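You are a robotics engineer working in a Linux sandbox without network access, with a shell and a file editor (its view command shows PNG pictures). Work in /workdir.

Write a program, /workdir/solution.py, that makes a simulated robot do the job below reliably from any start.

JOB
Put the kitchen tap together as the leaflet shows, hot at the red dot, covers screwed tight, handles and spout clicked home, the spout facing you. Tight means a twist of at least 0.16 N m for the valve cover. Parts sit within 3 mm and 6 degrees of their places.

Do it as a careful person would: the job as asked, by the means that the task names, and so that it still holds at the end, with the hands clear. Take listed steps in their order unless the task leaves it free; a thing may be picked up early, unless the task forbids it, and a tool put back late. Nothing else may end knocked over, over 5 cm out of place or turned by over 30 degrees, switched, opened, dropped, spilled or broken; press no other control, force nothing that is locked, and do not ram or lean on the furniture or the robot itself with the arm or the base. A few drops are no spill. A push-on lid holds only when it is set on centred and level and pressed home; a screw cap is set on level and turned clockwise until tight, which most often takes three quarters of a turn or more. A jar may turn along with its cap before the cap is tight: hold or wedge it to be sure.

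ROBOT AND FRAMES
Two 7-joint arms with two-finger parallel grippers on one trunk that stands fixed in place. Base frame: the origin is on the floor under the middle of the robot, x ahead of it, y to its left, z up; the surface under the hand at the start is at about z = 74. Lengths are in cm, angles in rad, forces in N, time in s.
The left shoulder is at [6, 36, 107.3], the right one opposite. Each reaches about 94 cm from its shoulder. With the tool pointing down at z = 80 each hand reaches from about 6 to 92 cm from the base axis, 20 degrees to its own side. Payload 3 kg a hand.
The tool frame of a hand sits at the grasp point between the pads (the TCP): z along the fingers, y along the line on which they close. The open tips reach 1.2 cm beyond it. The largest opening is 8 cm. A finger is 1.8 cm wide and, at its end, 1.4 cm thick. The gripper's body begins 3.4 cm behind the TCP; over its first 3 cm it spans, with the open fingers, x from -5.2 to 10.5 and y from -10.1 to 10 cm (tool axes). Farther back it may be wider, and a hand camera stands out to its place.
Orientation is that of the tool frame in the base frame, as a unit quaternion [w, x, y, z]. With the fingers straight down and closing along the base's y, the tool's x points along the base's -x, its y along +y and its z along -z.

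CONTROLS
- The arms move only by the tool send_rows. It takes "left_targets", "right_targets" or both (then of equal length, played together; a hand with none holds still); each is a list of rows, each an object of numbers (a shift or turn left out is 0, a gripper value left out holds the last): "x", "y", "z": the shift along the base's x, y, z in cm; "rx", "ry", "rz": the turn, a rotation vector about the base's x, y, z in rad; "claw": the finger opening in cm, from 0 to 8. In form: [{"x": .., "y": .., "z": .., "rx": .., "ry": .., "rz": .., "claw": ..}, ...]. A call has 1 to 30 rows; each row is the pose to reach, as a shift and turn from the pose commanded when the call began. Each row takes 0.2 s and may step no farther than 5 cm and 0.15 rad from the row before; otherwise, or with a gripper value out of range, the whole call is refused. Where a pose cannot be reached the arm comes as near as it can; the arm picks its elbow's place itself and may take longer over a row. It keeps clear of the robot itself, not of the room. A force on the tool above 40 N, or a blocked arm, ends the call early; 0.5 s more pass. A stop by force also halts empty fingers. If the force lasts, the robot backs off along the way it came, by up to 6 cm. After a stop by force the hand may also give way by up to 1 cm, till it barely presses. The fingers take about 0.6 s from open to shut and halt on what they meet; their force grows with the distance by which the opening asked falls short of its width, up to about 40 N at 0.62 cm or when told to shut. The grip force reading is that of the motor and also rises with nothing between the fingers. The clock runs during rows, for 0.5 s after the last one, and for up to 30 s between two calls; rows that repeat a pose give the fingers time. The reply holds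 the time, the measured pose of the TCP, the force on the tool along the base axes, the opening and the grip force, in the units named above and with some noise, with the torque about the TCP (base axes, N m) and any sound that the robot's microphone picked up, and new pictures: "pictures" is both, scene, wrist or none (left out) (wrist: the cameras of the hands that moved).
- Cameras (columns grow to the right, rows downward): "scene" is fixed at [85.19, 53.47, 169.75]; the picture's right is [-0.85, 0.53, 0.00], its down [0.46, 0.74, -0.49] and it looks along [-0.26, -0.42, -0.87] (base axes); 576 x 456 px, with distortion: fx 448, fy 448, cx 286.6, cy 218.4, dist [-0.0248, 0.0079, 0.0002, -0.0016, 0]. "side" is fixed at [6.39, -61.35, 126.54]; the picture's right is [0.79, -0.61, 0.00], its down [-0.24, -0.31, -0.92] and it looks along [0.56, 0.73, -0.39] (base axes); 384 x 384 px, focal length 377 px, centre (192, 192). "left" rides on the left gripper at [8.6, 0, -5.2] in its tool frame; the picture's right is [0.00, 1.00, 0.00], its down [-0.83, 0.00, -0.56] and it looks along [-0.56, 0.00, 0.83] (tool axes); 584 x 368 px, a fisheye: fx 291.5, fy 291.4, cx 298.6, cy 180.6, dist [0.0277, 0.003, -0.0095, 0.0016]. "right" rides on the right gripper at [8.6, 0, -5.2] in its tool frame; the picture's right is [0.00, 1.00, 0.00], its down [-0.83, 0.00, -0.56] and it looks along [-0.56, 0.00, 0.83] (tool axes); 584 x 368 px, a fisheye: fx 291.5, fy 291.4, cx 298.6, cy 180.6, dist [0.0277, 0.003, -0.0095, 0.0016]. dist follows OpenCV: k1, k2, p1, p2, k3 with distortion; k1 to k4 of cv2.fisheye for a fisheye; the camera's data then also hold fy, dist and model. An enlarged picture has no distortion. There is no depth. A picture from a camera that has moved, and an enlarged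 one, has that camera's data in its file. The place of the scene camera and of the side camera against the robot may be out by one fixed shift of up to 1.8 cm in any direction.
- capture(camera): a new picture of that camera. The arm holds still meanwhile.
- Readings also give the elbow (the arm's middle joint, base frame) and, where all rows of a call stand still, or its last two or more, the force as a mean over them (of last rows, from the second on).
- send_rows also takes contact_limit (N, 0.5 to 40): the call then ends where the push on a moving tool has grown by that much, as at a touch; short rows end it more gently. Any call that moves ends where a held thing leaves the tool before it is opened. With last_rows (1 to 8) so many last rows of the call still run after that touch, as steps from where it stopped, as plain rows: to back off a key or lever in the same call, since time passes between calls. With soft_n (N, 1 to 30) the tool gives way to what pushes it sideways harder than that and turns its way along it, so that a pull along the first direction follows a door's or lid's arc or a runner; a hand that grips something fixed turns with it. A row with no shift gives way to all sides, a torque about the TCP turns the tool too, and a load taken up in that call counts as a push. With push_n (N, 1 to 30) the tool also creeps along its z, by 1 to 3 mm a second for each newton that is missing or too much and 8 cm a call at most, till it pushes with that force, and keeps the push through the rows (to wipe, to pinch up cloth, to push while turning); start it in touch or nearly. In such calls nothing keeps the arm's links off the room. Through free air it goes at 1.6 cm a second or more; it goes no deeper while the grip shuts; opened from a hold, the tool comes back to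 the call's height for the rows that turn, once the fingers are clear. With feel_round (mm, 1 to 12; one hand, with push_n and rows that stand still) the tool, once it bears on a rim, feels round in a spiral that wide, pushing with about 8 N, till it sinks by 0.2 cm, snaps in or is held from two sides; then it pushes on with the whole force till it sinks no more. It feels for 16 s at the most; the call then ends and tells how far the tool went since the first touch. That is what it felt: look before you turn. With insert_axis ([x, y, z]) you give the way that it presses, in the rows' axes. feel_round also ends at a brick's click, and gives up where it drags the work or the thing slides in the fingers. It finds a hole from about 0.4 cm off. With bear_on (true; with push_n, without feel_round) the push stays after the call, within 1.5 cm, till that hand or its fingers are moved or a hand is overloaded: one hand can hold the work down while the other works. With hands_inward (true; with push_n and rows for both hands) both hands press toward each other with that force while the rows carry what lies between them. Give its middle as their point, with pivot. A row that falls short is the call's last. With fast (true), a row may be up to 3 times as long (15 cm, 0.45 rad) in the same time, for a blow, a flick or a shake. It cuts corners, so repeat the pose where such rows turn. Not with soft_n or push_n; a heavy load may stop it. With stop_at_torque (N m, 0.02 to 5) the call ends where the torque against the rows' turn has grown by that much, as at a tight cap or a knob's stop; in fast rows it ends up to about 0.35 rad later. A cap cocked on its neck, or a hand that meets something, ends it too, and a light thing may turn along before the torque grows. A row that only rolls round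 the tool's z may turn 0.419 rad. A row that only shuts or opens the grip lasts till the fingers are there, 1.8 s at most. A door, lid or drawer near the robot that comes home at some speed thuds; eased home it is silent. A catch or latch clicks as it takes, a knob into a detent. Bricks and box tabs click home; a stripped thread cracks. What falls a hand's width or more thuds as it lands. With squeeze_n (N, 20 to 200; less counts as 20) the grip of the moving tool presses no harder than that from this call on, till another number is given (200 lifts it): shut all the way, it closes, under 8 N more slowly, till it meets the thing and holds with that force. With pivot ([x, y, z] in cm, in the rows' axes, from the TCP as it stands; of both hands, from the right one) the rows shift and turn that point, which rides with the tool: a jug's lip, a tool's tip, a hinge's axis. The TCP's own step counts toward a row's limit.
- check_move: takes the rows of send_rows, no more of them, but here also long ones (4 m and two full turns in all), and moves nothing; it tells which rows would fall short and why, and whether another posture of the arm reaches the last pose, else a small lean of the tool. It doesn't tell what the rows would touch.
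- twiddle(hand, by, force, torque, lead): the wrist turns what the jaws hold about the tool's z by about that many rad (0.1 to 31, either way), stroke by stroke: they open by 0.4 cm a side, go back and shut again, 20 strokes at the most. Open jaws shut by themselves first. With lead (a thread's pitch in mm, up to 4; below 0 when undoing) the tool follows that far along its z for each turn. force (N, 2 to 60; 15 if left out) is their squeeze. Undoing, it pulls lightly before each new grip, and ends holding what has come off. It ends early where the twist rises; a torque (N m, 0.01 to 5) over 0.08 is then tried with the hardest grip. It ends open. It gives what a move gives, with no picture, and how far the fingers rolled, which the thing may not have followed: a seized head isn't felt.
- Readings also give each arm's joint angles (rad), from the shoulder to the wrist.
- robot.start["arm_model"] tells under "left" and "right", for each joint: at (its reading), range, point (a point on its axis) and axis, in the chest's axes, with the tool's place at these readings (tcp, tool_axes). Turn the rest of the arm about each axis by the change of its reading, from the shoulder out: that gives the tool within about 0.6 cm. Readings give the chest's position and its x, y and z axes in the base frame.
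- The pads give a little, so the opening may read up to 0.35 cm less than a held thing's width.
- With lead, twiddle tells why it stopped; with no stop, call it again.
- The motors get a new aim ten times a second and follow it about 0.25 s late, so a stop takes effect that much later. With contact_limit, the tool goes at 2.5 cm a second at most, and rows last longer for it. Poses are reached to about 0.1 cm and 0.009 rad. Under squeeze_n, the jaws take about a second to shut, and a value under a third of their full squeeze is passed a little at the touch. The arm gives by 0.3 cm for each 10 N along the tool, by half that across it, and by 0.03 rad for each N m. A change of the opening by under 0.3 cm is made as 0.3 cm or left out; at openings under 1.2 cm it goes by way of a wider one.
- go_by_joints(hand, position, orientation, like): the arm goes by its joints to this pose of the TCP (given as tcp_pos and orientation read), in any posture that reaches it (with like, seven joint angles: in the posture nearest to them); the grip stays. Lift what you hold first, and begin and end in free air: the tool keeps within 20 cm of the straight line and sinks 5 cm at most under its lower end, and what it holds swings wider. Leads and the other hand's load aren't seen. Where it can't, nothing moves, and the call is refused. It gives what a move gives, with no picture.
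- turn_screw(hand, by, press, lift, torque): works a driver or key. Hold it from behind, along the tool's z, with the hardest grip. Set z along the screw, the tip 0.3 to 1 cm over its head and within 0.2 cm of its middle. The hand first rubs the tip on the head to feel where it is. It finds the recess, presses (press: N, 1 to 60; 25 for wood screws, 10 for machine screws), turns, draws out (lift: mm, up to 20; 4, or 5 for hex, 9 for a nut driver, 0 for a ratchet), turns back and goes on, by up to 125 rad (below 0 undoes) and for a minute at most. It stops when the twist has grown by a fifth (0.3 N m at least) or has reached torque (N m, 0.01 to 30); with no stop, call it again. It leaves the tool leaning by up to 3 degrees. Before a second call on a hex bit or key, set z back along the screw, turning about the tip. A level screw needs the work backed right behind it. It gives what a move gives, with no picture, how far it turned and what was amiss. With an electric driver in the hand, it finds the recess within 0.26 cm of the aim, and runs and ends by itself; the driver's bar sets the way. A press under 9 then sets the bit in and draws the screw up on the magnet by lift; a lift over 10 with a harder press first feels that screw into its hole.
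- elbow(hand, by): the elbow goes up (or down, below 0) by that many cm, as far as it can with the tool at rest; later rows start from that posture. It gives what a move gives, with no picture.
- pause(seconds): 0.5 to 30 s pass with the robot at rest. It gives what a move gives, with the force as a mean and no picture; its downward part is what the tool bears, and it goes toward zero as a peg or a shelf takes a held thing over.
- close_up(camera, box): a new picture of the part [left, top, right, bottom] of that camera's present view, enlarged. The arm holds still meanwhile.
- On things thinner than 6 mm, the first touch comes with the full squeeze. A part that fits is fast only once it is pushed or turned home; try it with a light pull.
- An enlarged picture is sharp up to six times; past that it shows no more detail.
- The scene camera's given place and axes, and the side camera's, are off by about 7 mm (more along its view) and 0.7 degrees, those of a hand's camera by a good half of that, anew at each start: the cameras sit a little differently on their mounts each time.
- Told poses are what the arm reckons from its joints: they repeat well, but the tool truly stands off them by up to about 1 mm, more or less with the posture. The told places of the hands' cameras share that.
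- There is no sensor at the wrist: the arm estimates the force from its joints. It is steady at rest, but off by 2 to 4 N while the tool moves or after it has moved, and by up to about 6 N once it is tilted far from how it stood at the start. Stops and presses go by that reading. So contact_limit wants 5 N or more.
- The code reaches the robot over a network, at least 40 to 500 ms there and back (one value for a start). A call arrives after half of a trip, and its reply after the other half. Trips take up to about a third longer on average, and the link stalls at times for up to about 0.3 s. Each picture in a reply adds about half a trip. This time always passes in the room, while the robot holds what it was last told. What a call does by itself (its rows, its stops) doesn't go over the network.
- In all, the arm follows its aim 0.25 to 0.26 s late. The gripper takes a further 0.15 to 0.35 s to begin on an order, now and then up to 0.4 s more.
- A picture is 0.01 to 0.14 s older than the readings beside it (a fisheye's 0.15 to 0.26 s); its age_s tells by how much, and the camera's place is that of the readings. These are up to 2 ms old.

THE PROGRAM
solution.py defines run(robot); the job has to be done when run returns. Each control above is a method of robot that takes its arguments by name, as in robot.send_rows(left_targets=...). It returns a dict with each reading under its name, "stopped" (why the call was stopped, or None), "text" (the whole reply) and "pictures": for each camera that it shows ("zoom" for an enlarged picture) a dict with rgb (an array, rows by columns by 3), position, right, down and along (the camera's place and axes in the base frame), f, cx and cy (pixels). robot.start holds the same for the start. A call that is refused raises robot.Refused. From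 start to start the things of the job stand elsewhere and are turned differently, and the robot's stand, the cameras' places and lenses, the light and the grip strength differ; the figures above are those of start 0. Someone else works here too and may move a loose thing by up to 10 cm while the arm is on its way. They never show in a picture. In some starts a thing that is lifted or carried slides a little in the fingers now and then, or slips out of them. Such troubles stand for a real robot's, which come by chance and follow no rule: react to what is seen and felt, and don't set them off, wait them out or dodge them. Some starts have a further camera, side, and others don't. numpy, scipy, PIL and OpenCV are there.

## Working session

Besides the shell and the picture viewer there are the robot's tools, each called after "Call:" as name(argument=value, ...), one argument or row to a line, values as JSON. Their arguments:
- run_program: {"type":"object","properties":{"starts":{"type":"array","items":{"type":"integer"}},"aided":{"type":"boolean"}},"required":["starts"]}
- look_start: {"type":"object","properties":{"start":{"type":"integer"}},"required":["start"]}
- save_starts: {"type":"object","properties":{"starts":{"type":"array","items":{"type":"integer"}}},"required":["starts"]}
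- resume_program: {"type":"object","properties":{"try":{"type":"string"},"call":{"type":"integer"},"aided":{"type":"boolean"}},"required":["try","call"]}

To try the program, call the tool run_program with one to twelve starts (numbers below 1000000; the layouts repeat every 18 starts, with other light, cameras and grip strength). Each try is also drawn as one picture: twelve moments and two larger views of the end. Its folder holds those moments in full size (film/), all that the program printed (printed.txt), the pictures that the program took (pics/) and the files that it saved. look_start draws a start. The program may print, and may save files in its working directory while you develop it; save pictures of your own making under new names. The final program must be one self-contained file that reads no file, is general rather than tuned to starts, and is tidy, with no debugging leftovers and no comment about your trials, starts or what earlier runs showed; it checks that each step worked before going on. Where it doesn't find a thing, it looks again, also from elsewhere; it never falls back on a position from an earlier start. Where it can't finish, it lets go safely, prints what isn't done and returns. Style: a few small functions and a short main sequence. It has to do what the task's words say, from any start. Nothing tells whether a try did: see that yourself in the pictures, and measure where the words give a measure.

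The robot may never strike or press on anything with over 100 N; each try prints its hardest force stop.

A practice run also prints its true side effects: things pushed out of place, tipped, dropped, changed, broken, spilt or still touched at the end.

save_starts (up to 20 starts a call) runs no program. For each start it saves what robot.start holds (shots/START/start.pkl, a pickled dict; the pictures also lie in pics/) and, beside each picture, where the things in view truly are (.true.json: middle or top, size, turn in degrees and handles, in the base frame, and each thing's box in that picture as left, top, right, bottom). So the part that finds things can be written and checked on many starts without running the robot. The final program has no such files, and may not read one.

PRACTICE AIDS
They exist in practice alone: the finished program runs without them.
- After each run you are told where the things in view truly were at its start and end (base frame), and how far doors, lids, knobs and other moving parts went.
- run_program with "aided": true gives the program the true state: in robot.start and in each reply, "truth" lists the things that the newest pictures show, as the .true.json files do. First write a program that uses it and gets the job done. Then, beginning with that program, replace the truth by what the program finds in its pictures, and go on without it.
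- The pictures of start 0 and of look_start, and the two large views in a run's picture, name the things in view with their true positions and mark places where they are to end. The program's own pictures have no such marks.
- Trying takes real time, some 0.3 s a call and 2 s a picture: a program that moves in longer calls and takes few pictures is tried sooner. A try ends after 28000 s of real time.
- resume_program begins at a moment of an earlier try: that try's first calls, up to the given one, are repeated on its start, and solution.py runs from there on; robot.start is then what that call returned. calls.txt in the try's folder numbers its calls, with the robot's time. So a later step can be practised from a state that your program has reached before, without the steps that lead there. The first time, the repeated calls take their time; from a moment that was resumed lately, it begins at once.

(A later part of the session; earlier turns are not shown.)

```bash
cd /workdir; f() { grep -v "fit .*\(inspect\|make_fast\|check_place\|sight_spout\|square\)" runs/054_start$1/log.txt | cut -c1-210; }; echo ==94; f 94 | grep -B12 -A10 "passed its limit"; echo ==99; f 99 | sed -n '/PLAN.*bush/,$p' | head -30
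```

```text
==94
  seen handle True (0.02, 0)
PLAN #249 bush  [55.4 -6.1 74.   0. ] ('right', 3.3, array([55.4, -6.1, 77.1,  0. , -0. ,  1.2]), array([74.6, -6. , 84.9,  0. , -0. ,  0.8]), 0) cpu 2.4
   fit 129 check_load bush 0.97 [ 74.62  -5.99  90.8    0.24 -30.18]
   fit 130 check_load bush 0.98 [ 74.61  -5.99  90.81   0.27 -30.25]
   load True 3.26 [0.   0.01 0.05] [-0. -0. -0.] true-fit None
   fit 131 socket_shift SOCKET 1.11 [74.54 -5.94 74.    0.   -0.36]
  shift [-0.04  0.04  0.  ]
  push 8 left 1.63 off [0.05 0.06] F [0.3, -0.3, 2.5] True
  # 265 send_ro 770.0 the right tool went since the first touch: [-0.08, 0.06, -0.75] STOP it sank and bears again, or is held from two sides; the comm
  seen bush False (0.96, 4)
  touch press_home right [74.6 -6.  85.9  0.  -0.   0.   0.9]
  push 7 left 1.0 off [-0.04  0.01] F [-1.2, 1.4, 4.1] True
  # 275 send_ro 794.6 STOP the force on the tool passed its limit at 78 N (the readings
  push 30 left 0.02 off [-0.12 -0.03] F [-2.7, -0.4, 6.1] True
  seen bush True (0.01, 0)
PLAN #279 spout  [ 77.4 -23.1  75.2  90. ] ('right', 2.2, array([ 78.6, -38.4,  75.6,   0.4,   0.2,   2. ]), array([74.1, -6.3, 97.2,  1.2, -0.2, -1.3]), 0) cpu 0.1
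  LOAD True 2.27 [-0.21  0.25  0.27] [-0.   -0.02 -0.04] true-fit None
   fit 158 socket_shift FLANGE 0.97 [74.62 -6.1  81.8   0.   -0.42]
  shift [ 0.03 -0.12  0.  ]
  push 8 left 0.17 off [0.03 0.07] F [-3.4, -1.9, 1.9] True
  # 300 send_ro 857.3 heard: snap
  push 30 left -0.1 off [-0.21  0.16] F [-4.8, -2.5, 1.2] True
  seen spout True (-0.11, 0)
==99
PLAN #244 bush  [68.4 21.6 74.   0. ] ('left', 3.3, array([68.3, 21.7, 77.1, -0.1, -0.1, -0.9]), array([74.5, -5.9, 84.9, -0.1, -0.1, -0.8]), 0) cpu 1.5
   fit 127 check_load bush 0.95 [74.07 -5.58 90.85  0.4  16.47]
   fit 128 check_load bush 0.95 [74.06 -5.58 90.86  0.4  15.31]
   load True 3.31 [ 0.01 -0.03 -0.1 ] [ 0.    0.   -0.02] true-fit None
   fit 129 socket_shift SOCKET 1.18 [74.52 -5.95 74.    0.    0.21]
  shift [0.01 0.02 0.  ]
  push 8 left 2.07 off [ 0.04 -0.06] F [2.2, 1.0, 0.6] True
  # 260 send_ro 659.8 the left tool went since the first touch: [0.4, -0.37, -0.64] STOP it sank and bears again, or is held from two sides; the comm
  seen bush False None
Trying again: the bush is not in its place.
SURVEY 1
   recognise 145 0.18 valve  [ 94.68  24.75  74.93  85.37 -93.34] cpu 1.7
  loose [('spout', '', 82.5, -37.9)]
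   fit 147 find_by_outline bush 0.27 [73.06 15.27 76.02 80.29  0.31]
   fit 148 find_by_outline bush 0.24 [81.6  15.36 76.32 80.33  0.19]
   fit 149 find_by_outline bush 0.26 [80.74 15.31 76.09 80.36  0.12]
   fit 150 find_by_outline bush 0.27 [ 73.04  15.26  75.92  79.36 -92.12]
   fit 151 find_by_outline bush 0.19 [75.58 12.34 76.08 79.29  0.14]
   fit 152 find_by_outline bush 0.28 [  81.58   14.93   76.55   88.85 -179.73]
   fit 153 find_by_outline bush 0.14 [ 83.3   15.48  77.32  81.73 -86.  ]
   fit 154 find_by_outline bush 0.28 [  73.66   14.9    76.59   88.9  -179.78]
LEDGE 155 bush 0.28 [  81.58   14.93   76.55   88.85 -179.73] cpu 1.9
   fit 156 find_by_outline bush 0.32 [ 72.23 -15.59  78.77  79.84 -89.9 ]
   fit 157 find_by_outline bush 0.3 [ 72.19 -10.72  78.62  79.85 -90.07]
   fit 158 find_by_outline bush 0.23 [67.85 -5.39 79.98 78.15 89.57]
   fit 159 find_by_outline bush 0.24 [ 76.71 -15.82  79.18  81.96   0.73]
   fit 160 find_by_outline bush 0.25 [ 72.52 -15.81  79.35  82.05   0.06]
   fit 161 find_by_outline bush 0.29 [ 72.22   2.66  78.99  79.32 -90.48]
   fit 162 find_by_outline bush 0.29 [ 72.21   2.65  78.94  79.34 -90.16]
   fit 163 find_by_outline bush 0.31 [ 72.21  -8.23  78.78  79.64 -90.03]
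```

```bash
cd /workdir; f() { grep -v "fit .*\(inspect\|make_fast\|check_place\|sight_spout\|square\)" runs/054_start$1/log.txt | cut -c1-190; }; echo ==90; f 90 | sed -n '/PLAN.*bush/,$p' | head -30; echo ==91; f 91 | sed -n '/PLAN.*bush/,$p' | head -36
```

```text
==90
PLAN #304 bush  [57.3 22.6 74.   0. ] ('left', 3.3, array([57.2, 22.6, 77.1,  0. , -0.2,  0.1]), array([42. ,  0.1, 77.1, -0.2, -0. , -1.6]), 0) cpu 1.8
  # 314 send_ro 738.3 heard: thud STOP the held thing left the tool; the commanded pose is now the 
Trying again: the bush slipped out of the fingers.
SURVEY 1
  loose [('spout', '', 70.0, -16.4)]
   fit 164 find_by_outline bush 0.44 [ 63.03  35.37  76.79  83.1  -89.79]
   fit 165 find_by_outline bush 0.42 [ 63.    34.59  76.47  83.19 -89.59]
   fit 166 find_by_outline bush 0.27 [71.48 35.28 76.71 84.03  0.26]
   fit 167 find_by_outline bush 0.25 [63.87 35.24 76.62 84.09  0.15]
   fit 168 find_by_outline bush 0.26 [61.79 35.26 76.9  83.99  0.48]
   fit 169 find_by_outline bush 0.27 [70.36 35.27 76.66 84.09  0.15]
   fit 170 find_by_outline bush 0.26 [63.81 35.25 76.71 84.11  0.16]
   fit 171 find_by_outline bush 0.26 [  71.52   34.81   76.51   84.66 -179.75]
LEDGE 172 bush 0.44 [ 63.03  35.37  76.79  83.1  -89.79] cpu 2.7
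   fit 173 find_by_outline bush 0.29 [ 66.24  23.75  79.68  81.45 179.87]
   fit 174 find_by_outline bush 0.27 [ 62.08  23.63  79.08  80.35 -89.79]
   fit 175 find_by_outline bush 0.33 [65.84  9.86 79.3  70.53 92.38]
   fit 176 find_by_outline bush 0.31 [65.87  9.92 79.21 70.58 92.51]
   fit 177 find_by_outline bush 0.31 [ 62.09   4.52  78.57  80.04 -89.58]
   fit 178 find_by_outline bush 0.3 [ 61.99  11.4   78.22  80.84 -89.95]
   fit 179 find_by_outline bush 0.3 [ 62.01  12.24  78.39  80.78 -89.85]
   fit 180 find_by_outline bush 0.26 [ 62.06  19.16  78.78  80.28 -90.03]
LEDGE 181 bush 0.33 [65.84  9.86 79.3  70.53 92.38] cpu 5.7
SURVEY 2
  loose [('spout', '', 70.0, -16.4)]
   fit 183 find_by_outline bush 0.42 [ 63.02  34.64  76.71  83.12 -89.68]
   fit 184 find_by_outline bush 0.42 [ 63.02  35.35  76.74  82.98 -89.9 ]
   fit 185 find_by_outline bush 0.24 [63.89 35.23 76.44 84.14  0.33]
   fit 186 find_by_outline bush 0.24 [70.45 35.29 76.75 84.03  0.17]
   fit 187 find_by_outline bush 0.26 [70.34 35.29 76.75 84.03  0.24]
==91
PLAN #222 bush  [81.6  7.4 74.   0. ] None cpu 3.3
NUDGE ('left', array([81.7,  7.7, 77. , -0.4, -0.1,  0. , -0.3]), np.float64(3.8))
   recognise 119 1.36 bush  [81.57  3.37 74.    0.    2.29] cpu 1.7
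PLAN #238 bush  [81.6  3.4 74.   0. ] None cpu 3.2
NUDGE ('left', array([81.7,  3.7, 77. , -0.4, -0.1,  0. , -0.3]), np.float64(3.8))
   recognise 127 1.37 bush  [81.55  3.45 74.    0.    2.29] cpu 1.8
PLAN #253 bush  [81.6  3.4 74.   0. ] None cpu 3.2
NUDGE ('left', array([81. ,  4. , 77. , -0.4, -0.1,  0. , -0.3]), np.float64(3.8))
   recognise 135 1.37 bush  [81.56  3.49 74.    0.   -9.16] cpu 1.7
PLAN #268 bush  [81.6  3.5 74.   0. ] None cpu 3.5
NUDGE ('left', array([82.3,  3.5, 77. , -0.4, -0.1,  0. , -0.3]), np.float64(3.8))
   recognise 143 1.37 bush  [81.6   3.54 74.    0.   -2.42] cpu 1.7
PLAN #283 bush  [81.6  3.5 74.   0. ] None cpu 3.3
NUDGE ('left', array([80.4,  4.3, 77. , -0.4, -0.1,  0. , -0.3]), np.float64(3.7))
   recognise 151 1.4 bush  [84.57  5.4  74.    0.    6.95] cpu 1.8
PLAN #298 bush  [84.6  5.4 74.   0. ] None cpu 3.2
NUDGE ('left', array([84.6,  5.7, 77. , -0.4, -0.2,  0. , -0. ]), np.float64(3.8))
   recognise 159 1.38 bush  [80.58  5.51 74.    0.   -2.3 ] cpu 1.7
Trying again: no way is found to bring the bush to its place.
PLAN #317 bush  [80.6  5.5 74.   0. ] None cpu 3.5
NUDGE ('left', array([80.7,  5.8, 77. , -0.4, -0.1,  0. , -0.3]), np.float64(3.8))
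   recognise 167 1.36 bush  [80.54  5.48 74.    0.   -0.92] cpu 1.8
PLAN #332 bush  [80.5  5.5 74.   0. ] None cpu 3.5
NUDGE ('left', array([80.3,  5.7, 77. , -0.4, -0.1,  0. , -2.3]), np.float64(3.8))
   recognise 175 1.37 bush  [80.5   5.55 74.    0.   -6.88] cpu 1.8
PLAN #347 bush  [80.5  5.6 74.   0. ] None cpu 3.4
NUDGE ('left', array([80.5,  5.8, 76.9, -0.4, -0. ,  0. ,  0. ]), np.float64(3.8))
   recognise 183 1.37 bush  [80.47  5.6  74.    0.   -2.32] cpu 2.4
PLAN #362 bush  [80.5  5.6 74.   0. ] None cpu 3.5
NUDGE ('left', array([79.8,  5.3, 77. , -0.4, -0.1,  0. , -2.3]), np.float64(3.8))
   recognise 191 1.37 bush  [80.53  5.58 74.    0.   -6.88] cpu 1.7
PLAN #377 bush  [80.5  5.6 74.   0. ] None cpu 3.5
NUDGE ('left', array([81.3,  5.6, 77. , -0.4, -0.1,  0. , -0.3]), np.float64(3.8))
   recognise 199 1.27 bush  [ 80.5    1.58  74.     0.   -11.27] cpu 1.8
PLAN #392 bush  [80.5  1.6 74.   0. ] None cpu 3.4
NUDGE ('left', array([80.6,  1.9, 77. , -0.4, -0.1,  0. , -0.3]), np.float64(3.8))
```

```bash
cd /workdir/dev; wc -l src/*.py; cat src/60_plan.py
```

```text
  191 src/10_geometry.py
  139 src/20_parts.py
  254 src/30_vision.py
  190 src/40_arm.py
  256 src/50_bench.py
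  205 src/60_plan.py
  400 src/70_steps.py
 1635 total
# ---------------------------------------------------------------- choosing an arm and a grip

GAPE = 1.4  # how much wider than a part the jaws open round it
PITCHES = [pose(turn=a * Y) for a in turns(72)]


def in_tap(T):
    return T[2, 3] > TABLE + 6


def spans(part, spare):
    """Where the jaws may close on a part: frames with y along their line, each with a lead and the width there.

    The spare ones serve only to move it about on the table.
    """
    kind, lying = part.kind, np.sin(part.tilt) > 0.35 and part.kind is not HANDLE
    level = bearing(cross(Z, part.pose[:3, 2]) @ part.pose[:3, :3])
    for a in level + turns(2) if lying else kind.jaws + turns({VALVE: 12, SPOUT: 2}.get(kind, kind.alike)):
        corners = 0.4 if kind is VALVE and abs(np.sin(3 * a)) > 0.7 else 0
        for height, lead, width in [(kind.grip, kind.lead, kind.width + corners), *kind.spares * spare]:
            yield part.pose @ round_the_bend(kind.bend) @ pose(height * Z, (a - np.pi / 2) * Z), lead, width
    if spare and lying and kind in (VALVE, COVER, BUSH):
        for a in bearing(part.pose[:3, 2]) + np.pi / 2 + turns(2):
            yield pose(part.middle, a * Z), 0.2, 2 * kind.shape.middle[2]


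def grips(part, spare=False):
    """Tool poses that hold a part and are otherwise clear of it and of the table, each with the part's width."""
    for (across, lead, width), pitch in product(spans(part, spare), PITCHES):
        T = across @ pitch @ DOWN @ pose(-lead * Z)
        if angle(T[:3, 2], -Z) < (1.1 if in_tap(part.pose) else 0.9):
            T = raised(T, max(0, part.floor + 0.1 - lowest(T, finger_boxes(width + GAPE))))
            cloud = apply(inv(T), part.cloud)
            if distance_to_boxes(cloud, BODY) > 0.3 and distance_to_boxes(cloud, finger_boxes(width + 0.6)) > 0:
                yield T, width


def straddles(part):
    """Tool poses with a finger low down on each side of a part, however it lies, each with its width there."""
    shifts, pitches, leans = (0, 0.7, -0.7, 1.4, -1.4), np.linspace(-0.8, 0.8, 9), (0, 0.35, -0.35)
    for yaw, shift, pitch, lean in product(turns(24), shifts, pitches, leans):
        T = pose(part.middle, yaw * Z) @ pose(shift * X, pitch * Y) @ pose(turn=lean * X) @ DOWN
        T = raised(T, part.floor + 0.3 - lowest(T, finger_boxes(5)))
        cloud = apply(inv(T), part.cloud)
        between = cloud[np.abs(cloud[:, 0]) < 1.2, 1]
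        if len(between) > 8 and np.ptp(between) + GAPE < 8 and distance_to_boxes(cloud, BODY) > 0.3:
            T = T @ pose((between.min() + between.max()) / 2 * Y)
            yield raised(T, part.floor + 0.3 - lowest(T, finger_boxes(np.ptp(between) + GAPE))), np.ptp(between)


class Judge:
    """Rates tool poses among obstacles: 0 is ideal, infinity impossible."""

    def __init__(self, cloud):
        self.cloud, self.known = cloud, {}

    def __call__(self, arm, T, opening, short=0.0):
        key = (arm.side, (np.round(T, 2) + 0.0).tobytes(), opening, short)
            self.known[key] = self.rate(arm, T, opening, short)

    def rate(self, arm, T, opening, short):
        """The hand has to get from its hovering pose to within a height, short, of T."""
        if not (arm.reaches(T) and arm.reaches(hover(T)) and arm.reaches(raised(T, 4.5))):
            return np.inf
        room = np.inf
        for P in (raised(T, short), raised(T, 3), T @ pose(-3.5 * Z), hover(T)):
            room = min(room, arm.clearance(P, self.cloud, opening))
            if room < 0.25:
                return np.inf
        stretch, twist = arm.slack(T)
        others = self.cloud[norm(self.cloud - T[:3, 3]) > 3]
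        hidden = distance_to_segment(others, T[:3, 3], (hover(T) @ CAMERA)[:3, 3]).min() < 1.5
        from_far_side = max(0, arm.sign * T[1, 2] - 0.5)
        return (4 * angle(T[:3, 2], -Z) ** 2 + 0.15 * max(0, 5 - stretch) + max(0, 0.8 - twist) - 0.05 * twist
                + 2 * max(0, 1.3 - room) ** 2 + hidden + 8 * from_far_side)

    def putting(self, arm, goal, load, width):
        """Rates bringing a held part to a goal; one that does not click may be let go before it is quite home."""
        T = goal @ inv(load.pose)
        if load.kind is not SPOUT and angle(T[:3, 2], -Z) > 1.08:
            return np.inf
        return self(arm, T, width + GAPE, 0.4 * load.kind.depth * (in_tap(goal) and not load.kind.clicks))


@dataclass
class Carry:
    """An arm takes a part, which is so wide there, with its tool at take, and brings it to goal."""
    cost: float
    arm: Arm
    part: Part
    take: np.ndarray
    width: float
    goal: np.ndarray


def carries(bench, judge, part, goals):
    """The ways of bringing a part to one of the goals, best first."""
    found = []
    for arm, (take, width) in product(bench.arms, grips(part, spare=not any(map(in_tap, goals)))):
        cost, load = judge(arm, take, width + GAPE), Part(part.kind, inv(take) @ part.pose)
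        if cost < np.inf:
            cost += min(abs(width - part.kind.width), 1) + bench.tries_at(take)
            costs = [cost + judge.putting(arm, goal, load, width) for goal in goals]
            found += [Carry(costs[i], arm, part, take, width, goals[i]) for i in np.argsort(costs)[:2]]
    return sorted((carry for carry in found if carry.cost < np.inf), key=lambda carry: carry.cost)


def first_possible(bench, options):
    """The first of some carries that the robot says it can follow."""
    for carry in options[:30]:
        put = carry.goal @ inv(carry.part.pose) @ carry.take
        if bench.can_follow(carry.arm, [hover(carry.take), carry.take, hover(carry.take), hover(put), put]):
            return carry
    return None


def free_places(bench, part, rests, height=0.0):
    """Poses for a part, with the given tilts and rolls, at the roomiest place that both arms reach."""
    cloud, shape = bench.obstacles(without=part)[:, :2], part.kind.shape
    spot = max(np.array(list(product(range(42, 61, 3), range(-30, 31, 3)))),
               key=lambda spot: min(norm(cloud - spot).min(), shape.radius + 14) - 0.1 * norm(spot - (51, 0)))
    poses = [T for rest in rests for T in part.kind.on_table(*rest)]
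    return [pose(np.r_[spot - apply(T, shape.middle)[:2], height]) @ T for T in poses]


def rests_near(kind, tilt):
    """The tilts and rolls in which a part with a given tilt would rest without being turned over."""
    nearest = min((rest[0] for rest in kind.rests), key=lambda other: abs(other - tilt))
    return [rest for rest in kind.rests if rest[0] == nearest]


def alike(kind, poses):
    return [T @ spin(a) for T in poses for a in turns(kind.alike)]


def plan_carry(bench, part, seat):
    """The best carry of a part: to its seat, or else to a place on the table from which it gets there more easily."""
    kind, judge = part.kind, Judge(bench.obstacles(without=part))
    stages = [alike(kind, [seat])]
    if STANDING in kind.rests:
        stages.append(alike(kind, free_places(bench, part, [STANDING])))
    if part.tilt > 2.4:
        stages = [free_places(bench, part, [(1.66, kind.rests[1][1])], 0.6)]
    for goals in stages:
        carry = first_possible(bench, carries(bench, judge, part, goals))
        if carry:
            return carry
    places = free_places(bench, part, rests_near(kind, part.tilt))
    handy = [T for T in places if any(carries(bench, judge, Part(kind, T), goals) for goals in stages)]
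    return first_possible(bench, carries(bench, judge, part, alike(kind, handy) if part.tilt > 2.4 else handy))


def plan_nudge(bench, part):
    """An arm, a part that cannot be picked as it lies, and a tool pose and width at which to squeeze it."""
    judge = Judge(bench.obstacles(without=part))

    def cost(arm, T, width):
        awkward = 0.3 * width + norm(T[:2, 3] - part.middle[:2]) + 6 * abs(T[2, 1])
        return judge(arm, T, width + GAPE) + awkward + 2 * bench.tries_at(T)

    options = [(arm, T, width) for (T, width), arm in product(straddles(part), bench.arms)]
    for arm, T, width in sorted(options, key=lambda option: cost(*option))[:30]:
        if cost(arm, T, width) < np.inf and bench.can_follow(arm, [hover(T), T]):
            return arm, part, T, width
    return None


def plan_clearing(bench, part):
    """A carry that takes a neighbour out of the way of a part."""
    for other in sorted(bench.loose, key=lambda other: norm(other.cloud - part.middle).min()):
        if other is not part and norm(other.cloud - part.middle).min() < 13:
            places = free_places(bench, other, rests_near(other.kind, other.tilt))
            carry = first_possible(bench, carries(bench, Judge(bench.obstacles(without=other)), other, places))
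            if carry:
                return carry
    return None


def plan_return(bench, arm):
    """Where to put a held part back on the table: the usual way up if the hand can do that, or else as it is held."""
    part, judge, up = arm.load, Judge(bench.obstacles()), -arm.load.pose[2, :3]

    def cost(goal):
        return judge.putting(arm, goal, part, arm.gape - GAPE)

    for rests in (rests_near(part.kind, 0), [(angle(up, Z), np.arctan2(up[0], up[1]))]):
        goal = min(alike(part.kind, free_places(bench, part, rests)), key=cost)
        if cost(goal) < np.inf:
            return goal
    raise Trouble(f"there is no place to put the {part.kind.name} down")


def plan_touch(bench, part, poses, opening):
    """The best arm, and the best of some tool poses, for working on a part in the tap."""
    judge = Judge(bench.obstacles(without=part))
    options = [(arm, T) for arm in bench.arms for T in poses if judge(arm, T, opening) < np.inf]
    options.sort(key=lambda item: judge(*item, opening) + 0.01 * norm(item[0].pose - item[1]).sum())
    for arm, T in options[:30]:
        if bench.can_follow(arm, [hover(T), T]):
            return arm, T
    raise Trouble(f"no hand gets at the {part.kind.name}")
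```

```bash
cd /workdir/dev; cat src/70_steps.py
```

```text
# ---------------------------------------------------------------- taking a part

def find(bench, kind, place):
    """The loose part for a place: the one of its colour, or most to its side. Looks round again if none is known."""
    colour = place if kind.marks else ""

    def known():
        return [part for part in bench.loose if part.kind is kind and part.colour in (colour, "")]

    for number in range(1, len(ROUNDS) + 2):
        if not known():
            bench.survey(number)
        if not known():
            bench.look_on_ledges(kind)
        if known():
            return max(known(), key=lambda part: (part.colour == colour, part.middle[1] * bench.post_y[place]))
    raise Missing(f"the {kind.name} is nowhere to be seen")


def check_place(bench, arm, part):
    """Look at a loose part and correct its pose."""
    kind, before = part.kind, part.pose
    picture = arm.look(part.middle, kind.shape.radius + 1.5)
    against_fixtures = picture.mask(kind.shape, before) & bench.fixtures_in(picture, 0.3)
    score, part.pose = settle(picture, bench.things_in(picture, arm) | against_fixtures, kind, before, 1.0, tries=3)
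    if score < 0.35 or part not in bench.loose:
        bench.forget(part)
        raise Trouble(f"the {kind.name} is not where it was")
    if angle(part.pose[:3, 2], before[:3, 2]) > 1:
        raise Trouble(f"the {kind.name} lies the other way round")
    if kind.alike > 6 and np.sin(part.tilt) < 0.1:
        part.pose[:3, :3] = before[:3, :3]


def close_on(bench, arm, part, take, width):
    """Shut the jaws on a part on the table, looking at it on the way down."""
    grip = inv(part.pose) @ take
    bench.tried.append(take)
    bench.park(bench.other(arm))
    arm.open(width + GAPE)
    bench.travel(arm, hover(take))
    bench.scan(arm, near=part.middle)
    for distance in (4.5, 0):
        check_place(bench, arm, part)
        if arm.clearance(part.pose @ grip, bench.obstacles(without=part), arm.gape) < 0.1:
            raise Trouble(f"something is in the way of the {part.kind.name}")
        arm.move(part.pose @ grip @ pose(-distance * Z), step=0.5, contact_limit=9)
    arm.shut()
    bench.forget(part)


def pick(bench, carry):
    """Take a part up from the table."""
    arm, part, centred = carry.arm, carry.part, inv(carry.take) @ carry.part.pose
    close_on(bench, arm, part, carry.take, carry.width)
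    if not -0.55 < arm.reading("opening") - carry.width < 0.9:
        raise Trouble(f"the jaws did not close on the {part.kind.name}")
    arm.load = Part(part.kind, inv(arm.pose) @ part.pose, part.colour)
    arm.load.pose[1, 3] = centred[1, 3]
    arm.back_off()


def nudge(bench, arm, part, take, width):
    """Squeeze a part that lies awkwardly, which turns it along the jaws, and slide it out into the open."""
    close_on(bench, arm, part, take, width)
    cloud, start = bench.obstacles(), arm.pose

    def room(T):
        way = [start + share * (T - start) for share in (0.25, 0.5, 0.75, 1)]
        gaps = [arm.clearance(P, cloud, width + GAPE) for P in way]
        return (arm.reaches(T) and min(gaps) > 0.2) * norm(cloud - T[:3, 3]).min()

    goal = max([start] + [pose(apply(spin(a), 4 * X)) @ start for a in turns(12)], key=room)
    arm.move(goal, step=0.5, contact_limit=9)
    let_go(arm)
    bench.look_over(arm)


def check_load(arm):
    """Look at the part in the jaws and correct its pose there if it has slid; returns whether it was made out."""
    part, tool, kind = arm.load, arm.pose, arm.load.kind
    picture, held = arm.look(apply(tool, part.middle), kind.shape.radius + 1), tool @ part.pose
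    y = arm.reading("opening") / 2 + 0.85
    shape = kind.shape.behind([Rod(*apply(inv(part.pose), [(0, y, -4), (0, y, 1.2)]), 0.9, **PLAIN) for y in (y, -y)])
    score, T = refine([picture], shape, held, (0.02, 0.02, 0.2, 0, 0, 0.03), tool)
    rolls = (0, np.pi / 6) if kind is VALVE else (0,)
    guesses = [tool @ pose(turn=a * Y) @ part.pose @ spin(roll) for a in np.arange(-0.6, 0.61, 0.06) for roll in rolls]
    guess = search(picture, shape, guesses, 0.9, unit(tool[:3, 3] - picture.eye))[0]
    slid_score, slid = refine([picture], shape, guess, (0.2, 0.05, 0.2, 0.01, 0.1, 0.03), tool)
    if slid_score > score + 0.1:
        score, T = slid_score, slid
    if score < 0.45 * kind.clarity:
        return False
    part.pose, part.colour = inv(tool) @ T, part.colour or colour_of(picture, kind, T)
    return True


# ---------------------------------------------------------------- putting it in, or down

def push(arm, T, beyond, limit):
    """Go straight down through a pose until the push reaches a limit; returns the height left over that pose."""
    way = arm.pose[2, 3] - T[2, 3] + beyond
    start = pose(np.r_[T[:2, 3] - arm.pose[:2, 3], 0]) @ arm.pose
    path = [raised(start, -step) for step in np.linspace(0, way, min(30, int(abs(way) / 0.1) + 2))]
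    stopped = arm.send(rows_for(path, arm.pose), contact_limit=limit)
    left = arm.pose[2, 3] - T[2, 3]
    if not stopped and left + beyond > 0.25:
        arm.send([{"z": float(left + beyond)}])
    return left


def let_go(arm):
    """Open the jaws and back off from the part."""
    arm.open(max(arm.gape, arm.reading("opening") + 1))
    arm.move(arm.pose @ pose(-4 * Z), hover(arm.pose), step=1.5)


def set_down(bench, arm, goal):
    """Put the held part on the table, and see how it comes to rest."""
    part = arm.load
    bench.park(bench.other(arm))
    bench.travel(arm, hover(goal @ inv(part.pose)))
    if part.kind is not SPOUT:
        check_load(arm)
    T = goal @ inv(part.pose)
    arm.move(raised(T, 2), step=0.5, contact_limit=9)
    push(arm, T, 0.2, 6)
    let_go(arm)
    bench.look_over(arm)


def socket_shift(bench, pictures, kind, place):
    """How far the socket for a part shows from where the tap's pose puts it."""
    shape, height = {VALVE: (POST, 0), COVER: (VALVE_HEAD, VALVE.seat), HANDLE: (STEM, VALVE.seat),
                     BUSH: (SOCKET, 0), SPOUT: (FLANGE, BUSH.seat)}[kind]
    T = bench.fitted[VALVE, place].pose if kind is COVER else bench.tap @ pose((0, bench.post_y[place], height))
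    guesses = [pose((x, y, 0)) @ T for x, y in product(np.linspace(-0.4, 0.4, 9), repeat=2)]
    guess = max(guesses, key=lambda T: sum(agreement(picture, shape, T, 0.06)[0] for picture in pictures))
    score, seen = refine(pictures, shape, guess, (0.1, 0.1, 0, 0, 0, 0.05))
    return pose(seen[:3, 3] - T[:3, 3]) if score > 0.45 else np.eye(4)


def sight_spout(bench, arm, goal):
    """See the held spout with the other hand's camera, from two sides; returns the pictures that show the bush."""
    other, part, tool = bench.other(arm), arm.load, arm.pose
    point, close, wide = apply(goal, 6 * Z), [], []
    for turn in (0.3, -0.7):
        bench.aim(other, point, 30, other.heading(point) + turn * other.sign, 0.9)
        close.append(other.look(point, 5))
        wide.append(other.look(apply(tool, part.middle), 14))
    slides = [round_the_bend(SPOUT.bend) @ spin(roll) @ round_the_bend(slide - SPOUT.bend)
              for slide, roll in product(np.arange(-0.16, 0.17, 0.08), (-0.12, 0, 0.12))]
    guesses = [tool @ pose(turn=a * Y) @ part.pose @ slide for a in np.arange(-0.4, 0.41, 0.04) for slide in slides]
    guesses.sort(key=lambda T: -sum(agreement(picture, SPOUT.shape, T, 0.2, 0.4)[0] for picture in wide))
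    fits = [refine(wide, SPOUT.shape, T, [0.3] * 3 + [0.05] * 3, reaches=(reach, 0.4, 0.25, 0.25, 0.12, 0.08))
            for T, reach in product(guesses[:4], (0.8, 0.4))]
    score, T = refine(close, SPIGOT, best_fit(fits)[1], (0.1, 0.1, 0.1, 0, 0, 0))
    if score < 0.4:
        raise Trouble("the spout does not sit well in the jaws")
    part.pose = inv(tool) @ T
    return close


def line_up(bench, arm, goal, place):
    """Bring the held part over its socket; returns the tool pose at which it will be home."""
    part, kind = arm.load, arm.load.kind
    if kind is SPOUT:
        bench.travel(arm, raised(goal @ inv(part.pose), kind.depth + 3))
        pictures = sight_spout(bench, arm, goal)
    else:
        bench.travel(arm, hover(goal @ inv(part.pose)))
        pictures = [arm.look(apply(goal, (kind.depth - 1) * Z), 4)]
        if not check_load(arm) or part.colour not in (place, ""):
            raise Trouble(f"the {kind.name} in the jaws is not as it should be")
    if Judge(bench.obstacles()).putting(arm, raised(goal, 0.2), part, arm.reading("opening") - 1) == np.inf:
        raise Trouble(f"the {kind.name} has slid too far in the jaws")
    home = socket_shift(bench, pictures, kind, place) @ goal @ inv(part.pose)
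    arm.move(raised(home, kind.depth + 2), step=1)
    arm.move(raised(home, kind.depth + 0.8), step=0.5, contact_limit=9)
    return home


def insert(bench, arm, goal, place):
    """Lower the held part into its socket, feeling for it if need be, and let go."""
    kind, arm.clicks = arm.load.kind, 0
    for attempt in range(3):
        home = line_up(bench, arm, goal, place)
        part = bench.fitted[kind, place] = Part(kind, goal)
        left = push(arm, home, 0.4, 8)
        if left > kind.depth - 0.45:
            arm.send([{}] * 2, push_n=12, feel_round=2 + attempt, insert_axis=[0, 0, -1])
            left = arm.pose[2, 3] - home[2, 3]
        if left < kind.depth - 0.45:
            if kind.clicks and not arm.clicks:
                push(arm, raised(arm.pose, -left), 1.8, 30)
            part.fast = arm.clicks > 0 or kind is VALVE
            return let_go(arm)
        del bench.fitted[kind, place]
        arm.move(raised(arm.pose, 2), step=1)
    raise Trouble(f"the {kind.name} does not go into its place")


def fetch(bench, kind, place):
    """Bring a part from the table into its place, by way of other places on the table if need be."""
    for _ in range(6):
        part = find(bench, kind, place)
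        carry = plan_carry(bench, part, bench.seat(kind, place))
        squeeze = None if carry else plan_nudge(bench, part)
        if squeeze:
            nudge(bench, *squeeze)
            continue
        carry = carry or plan_clearing(bench, part)
        if not carry:
            bench.forget(part)
            break
        pick(bench, carry)
        if in_tap(carry.goal):
            return insert(bench, carry.arm, carry.goal, place)
        set_down(bench, carry.arm, carry.goal)
    raise Trouble(f"no way is found to bring the {kind.name} to its place")


# ---------------------------------------------------------------- making it fast

def faults(part, seen):
    """Whether a part in the tap, as it is seen, stands too high, and whether it stands askew."""
    high = seen[2, 3] - part.pose[2, 3] > (0.45 if part.kind.clicks else 0.25)
    return high, part.kind.clicks and abs(rotvec(seen @ inv(part.pose))[2]) > 0.08


def inspect(bench, part):
    """The pose in which a camera sees a part in the tap, if it does; in doubt it looks from three sides."""
    kind, shape, fits = part.kind, {VALVE: VALVE_HEAD, BUSH: FLANGE}.get(part.kind, part.kind.shape), []
    point, cell = apply(part.pose, shape.middle + Z), max(0.08, 0.012 * shape.radius)
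    yaws = np.arange(-0.52, 0.53, 2 * cell / shape.radius) if kind.alike <= 6 else [0]
    guesses = [raised(part.pose, z) @ spin(a) for z, a in product(np.arange(0, kind.depth + 0.3, 1.5 * cell), yaws)]
    arm = min(bench.arms, key=lambda arm: norm(arm.pose[:3, 3] - point))
    bench.park(bench.other(arm))
    for turn in (0, 0.8, -0.8):
        bench.aim(arm, point, 16 + 1.4 * shape.radius, arm.heading(point) + turn * arm.sign, 0.7)
        picture = arm.look(point, shape.radius + 2)
        fits += [refine([picture], shape, T, (0.02, 0.02, 0.2, 0, 0, 0.05))
                 for T in search(picture, shape, guesses, 0, cell=cell)[:5]]
        score, T = best_fit(fits)
        seen = T if score > 0.6 * kind.clarity else None
        if seen is not None and not (part.fast and any(faults(part, seen))):
            break
    return seen


def approach(bench, part, poses, opening, height):
    """Bring a hand to a height over the best of some poses at a part in the tap; returns the arm and that pose."""
    arm, T = plan_touch(bench, part, poses, opening)
    arm.open(opening)
    bench.travel(arm, hover(T))
    arm.move(T @ pose(-height * Z), step=0.5, contact_limit=9)
    arm.clicks = 0
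    return arm, T


def from_above(part, height):
    return [pose(apply(part.pose, height * Z), a * Z) @ DOWN for a in turns(36)]


def screw_tight(bench, part):
    """Turn a cover until the twist shows that it is tight."""
    arm, _ = approach(bench, part, from_above(part, 2.45), COVER.width + GAPE, 0)
    for _ in range(3):
        arm.reply = arm.robot.twiddle(hand=arm.side, by=31, force=20, torque=0.35, lead=1.5)
        part.fast = "torque" in (arm.reply["stopped"] or "")
        if part.fast:
            break
    arm.open(COVER.width + GAPE)
    arm.back_off()


def press_home(bench, part):
    """Press on top of a part with the finger tips."""
    top, opening = {VALVE: (3.13, 1.3), HANDLE: (3.2, 0), BUSH: (2.9, 1.5)}[part.kind]
    arm, T = approach(bench, part, from_above(part, top + 1.22), opening, part.kind.depth + 0.5)
    push(arm, T, 0, 7)
    push(arm, T, 1.8, 30)
    part.fast = part.fast or arm.clicks > 0 or not part.kind.clicks
    arm.back_off()


def reseat(bench, kind, place, seen):
    """Draw a part that sits wrongly straight out of the tap, and put it in again."""
    poses = [T for T, _ in grips(Part(kind, seen))]
    arm, T = approach(bench, bench.fitted[kind, place], poses, kind.width + GAPE, 0)
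    arm.shut()
    arm.move(raised(arm.pose, kind.depth + 1.5), step=0.15)
    if arm.reading("opening") < kind.width - 0.55:
        raise Trouble(f"the {kind.name} does not come out")
    arm.load = Part(kind, inv(T) @ seen)
    insert(bench, arm, bench.fitted.pop((kind, place)).pose, place)


def make_fast(bench, kind, place):
    """Screw or press a part home, until it is seen to be there."""
    for _ in range(4):
        part = bench.fitted[kind, place]
        seen = inspect(bench, part)
        if seen is None:
            del bench.fitted[kind, place]
            raise Trouble(f"the {kind.name} is not in its place")
        high, askew = faults(part, seen)
        if part.fast and not high and not askew:
            part.pose[:3, :3] = seen[:3, :3]
            return
        if askew or kind is SPOUT:
            reseat(bench, kind, place, seen)
        elif kind is COVER:
            screw_tight(bench, part)
        else:
            press_home(bench, part)
    raise Missing(f"the {kind.name} does not go home")


def square_up(bench, place):
    """See that a handle still stands square to the board, and turn it back if it has been brushed."""
    part = bench.fitted[HANDLE, place]
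    for _ in range(3):
        seen = inspect(bench, part)
        if seen is None:
            raise Trouble(f"the {place} handle does not show")
        off = wrap(4 * bearing((inv(bench.tap) @ seen)[:, 0])) / 4
        if abs(off) < 0.06:
            return
        arm, T = approach(bench, part, [T for T, _ in grips(Part(HANDLE, seen))], HANDLE.width + GAPE, 0)
        arm.shut()
        arm.move(seen @ spin(-off) @ inv(seen) @ T, stop_at_torque=0.6)
        let_go(arm)
    raise Missing(f"the {place} handle does not stay square")


# ---------------------------------------------------------------- the job

def recover(bench):
    """Put down what is still held, get the hands clear and look at the place again."""
    for arm in bench.arms:
        arm.untwist()
        arm.lift_elbow()
        if arm.load:
            held = Part(arm.load.kind, arm.pose @ arm.load.pose)
            bench.fitted = {key: part for key, part in bench.fitted.items()
                            if part.kind is not held.kind or norm(part.middle[:2] - held.middle[:2]) > 2 or part.fast}
            arm.back_off()
            set_down(bench, arm, plan_return(bench, arm))
        elif arm.pose[2, 3] < TABLE + 30 and bench.post_y:
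            arm.open(arm.gape)
            arm.back_off()
            bench.look_over(arm)


def install(bench, kind, place):
    """One step of the leaflet."""
    if (kind, place) not in bench.fitted:
        fetch(bench, kind, place)
    make_fast(bench, kind, place)


def persist(bench, step, *arguments):
    """Do a step, and try it again after a mishap."""
    for attempt in range(8):
        try:
            if attempt:
                recover(bench)
            return step(bench, *arguments)
        except (Trouble, bench.robot.Refused) as trouble:
            print(f"Trying again: {trouble}.")
    raise Missing("a step failed again and again")


def withdraw(bench):
    """Leave nothing in the hands, and take them clear."""
    if any(arm.load for arm in bench.arms):
        recover(bench)
    for arm in bench.arms:
        bench.park(arm)


def run(robot):
    bench, to_do = Bench(robot), list(STEPS)
    try:
        persist(bench, Bench.measure)
        persist(bench, Bench.survey)
        while to_do:
            persist(bench, install, *to_do[0])
            to_do.pop(0)
        for place in ("hot", "cold"):
            persist(bench, square_up, place)
        print("The tap is together.")
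    except Missing as reason:
        left = ", ".join(f"{place} {kind.name}" for kind, place in to_do)
        print(f"Stopped: {reason}. Not done: {left or 'the last check of the handles'}.")
    try:
        persist(bench, withdraw)
    except Missing:
        print("The hands could not be taken clear.")
```

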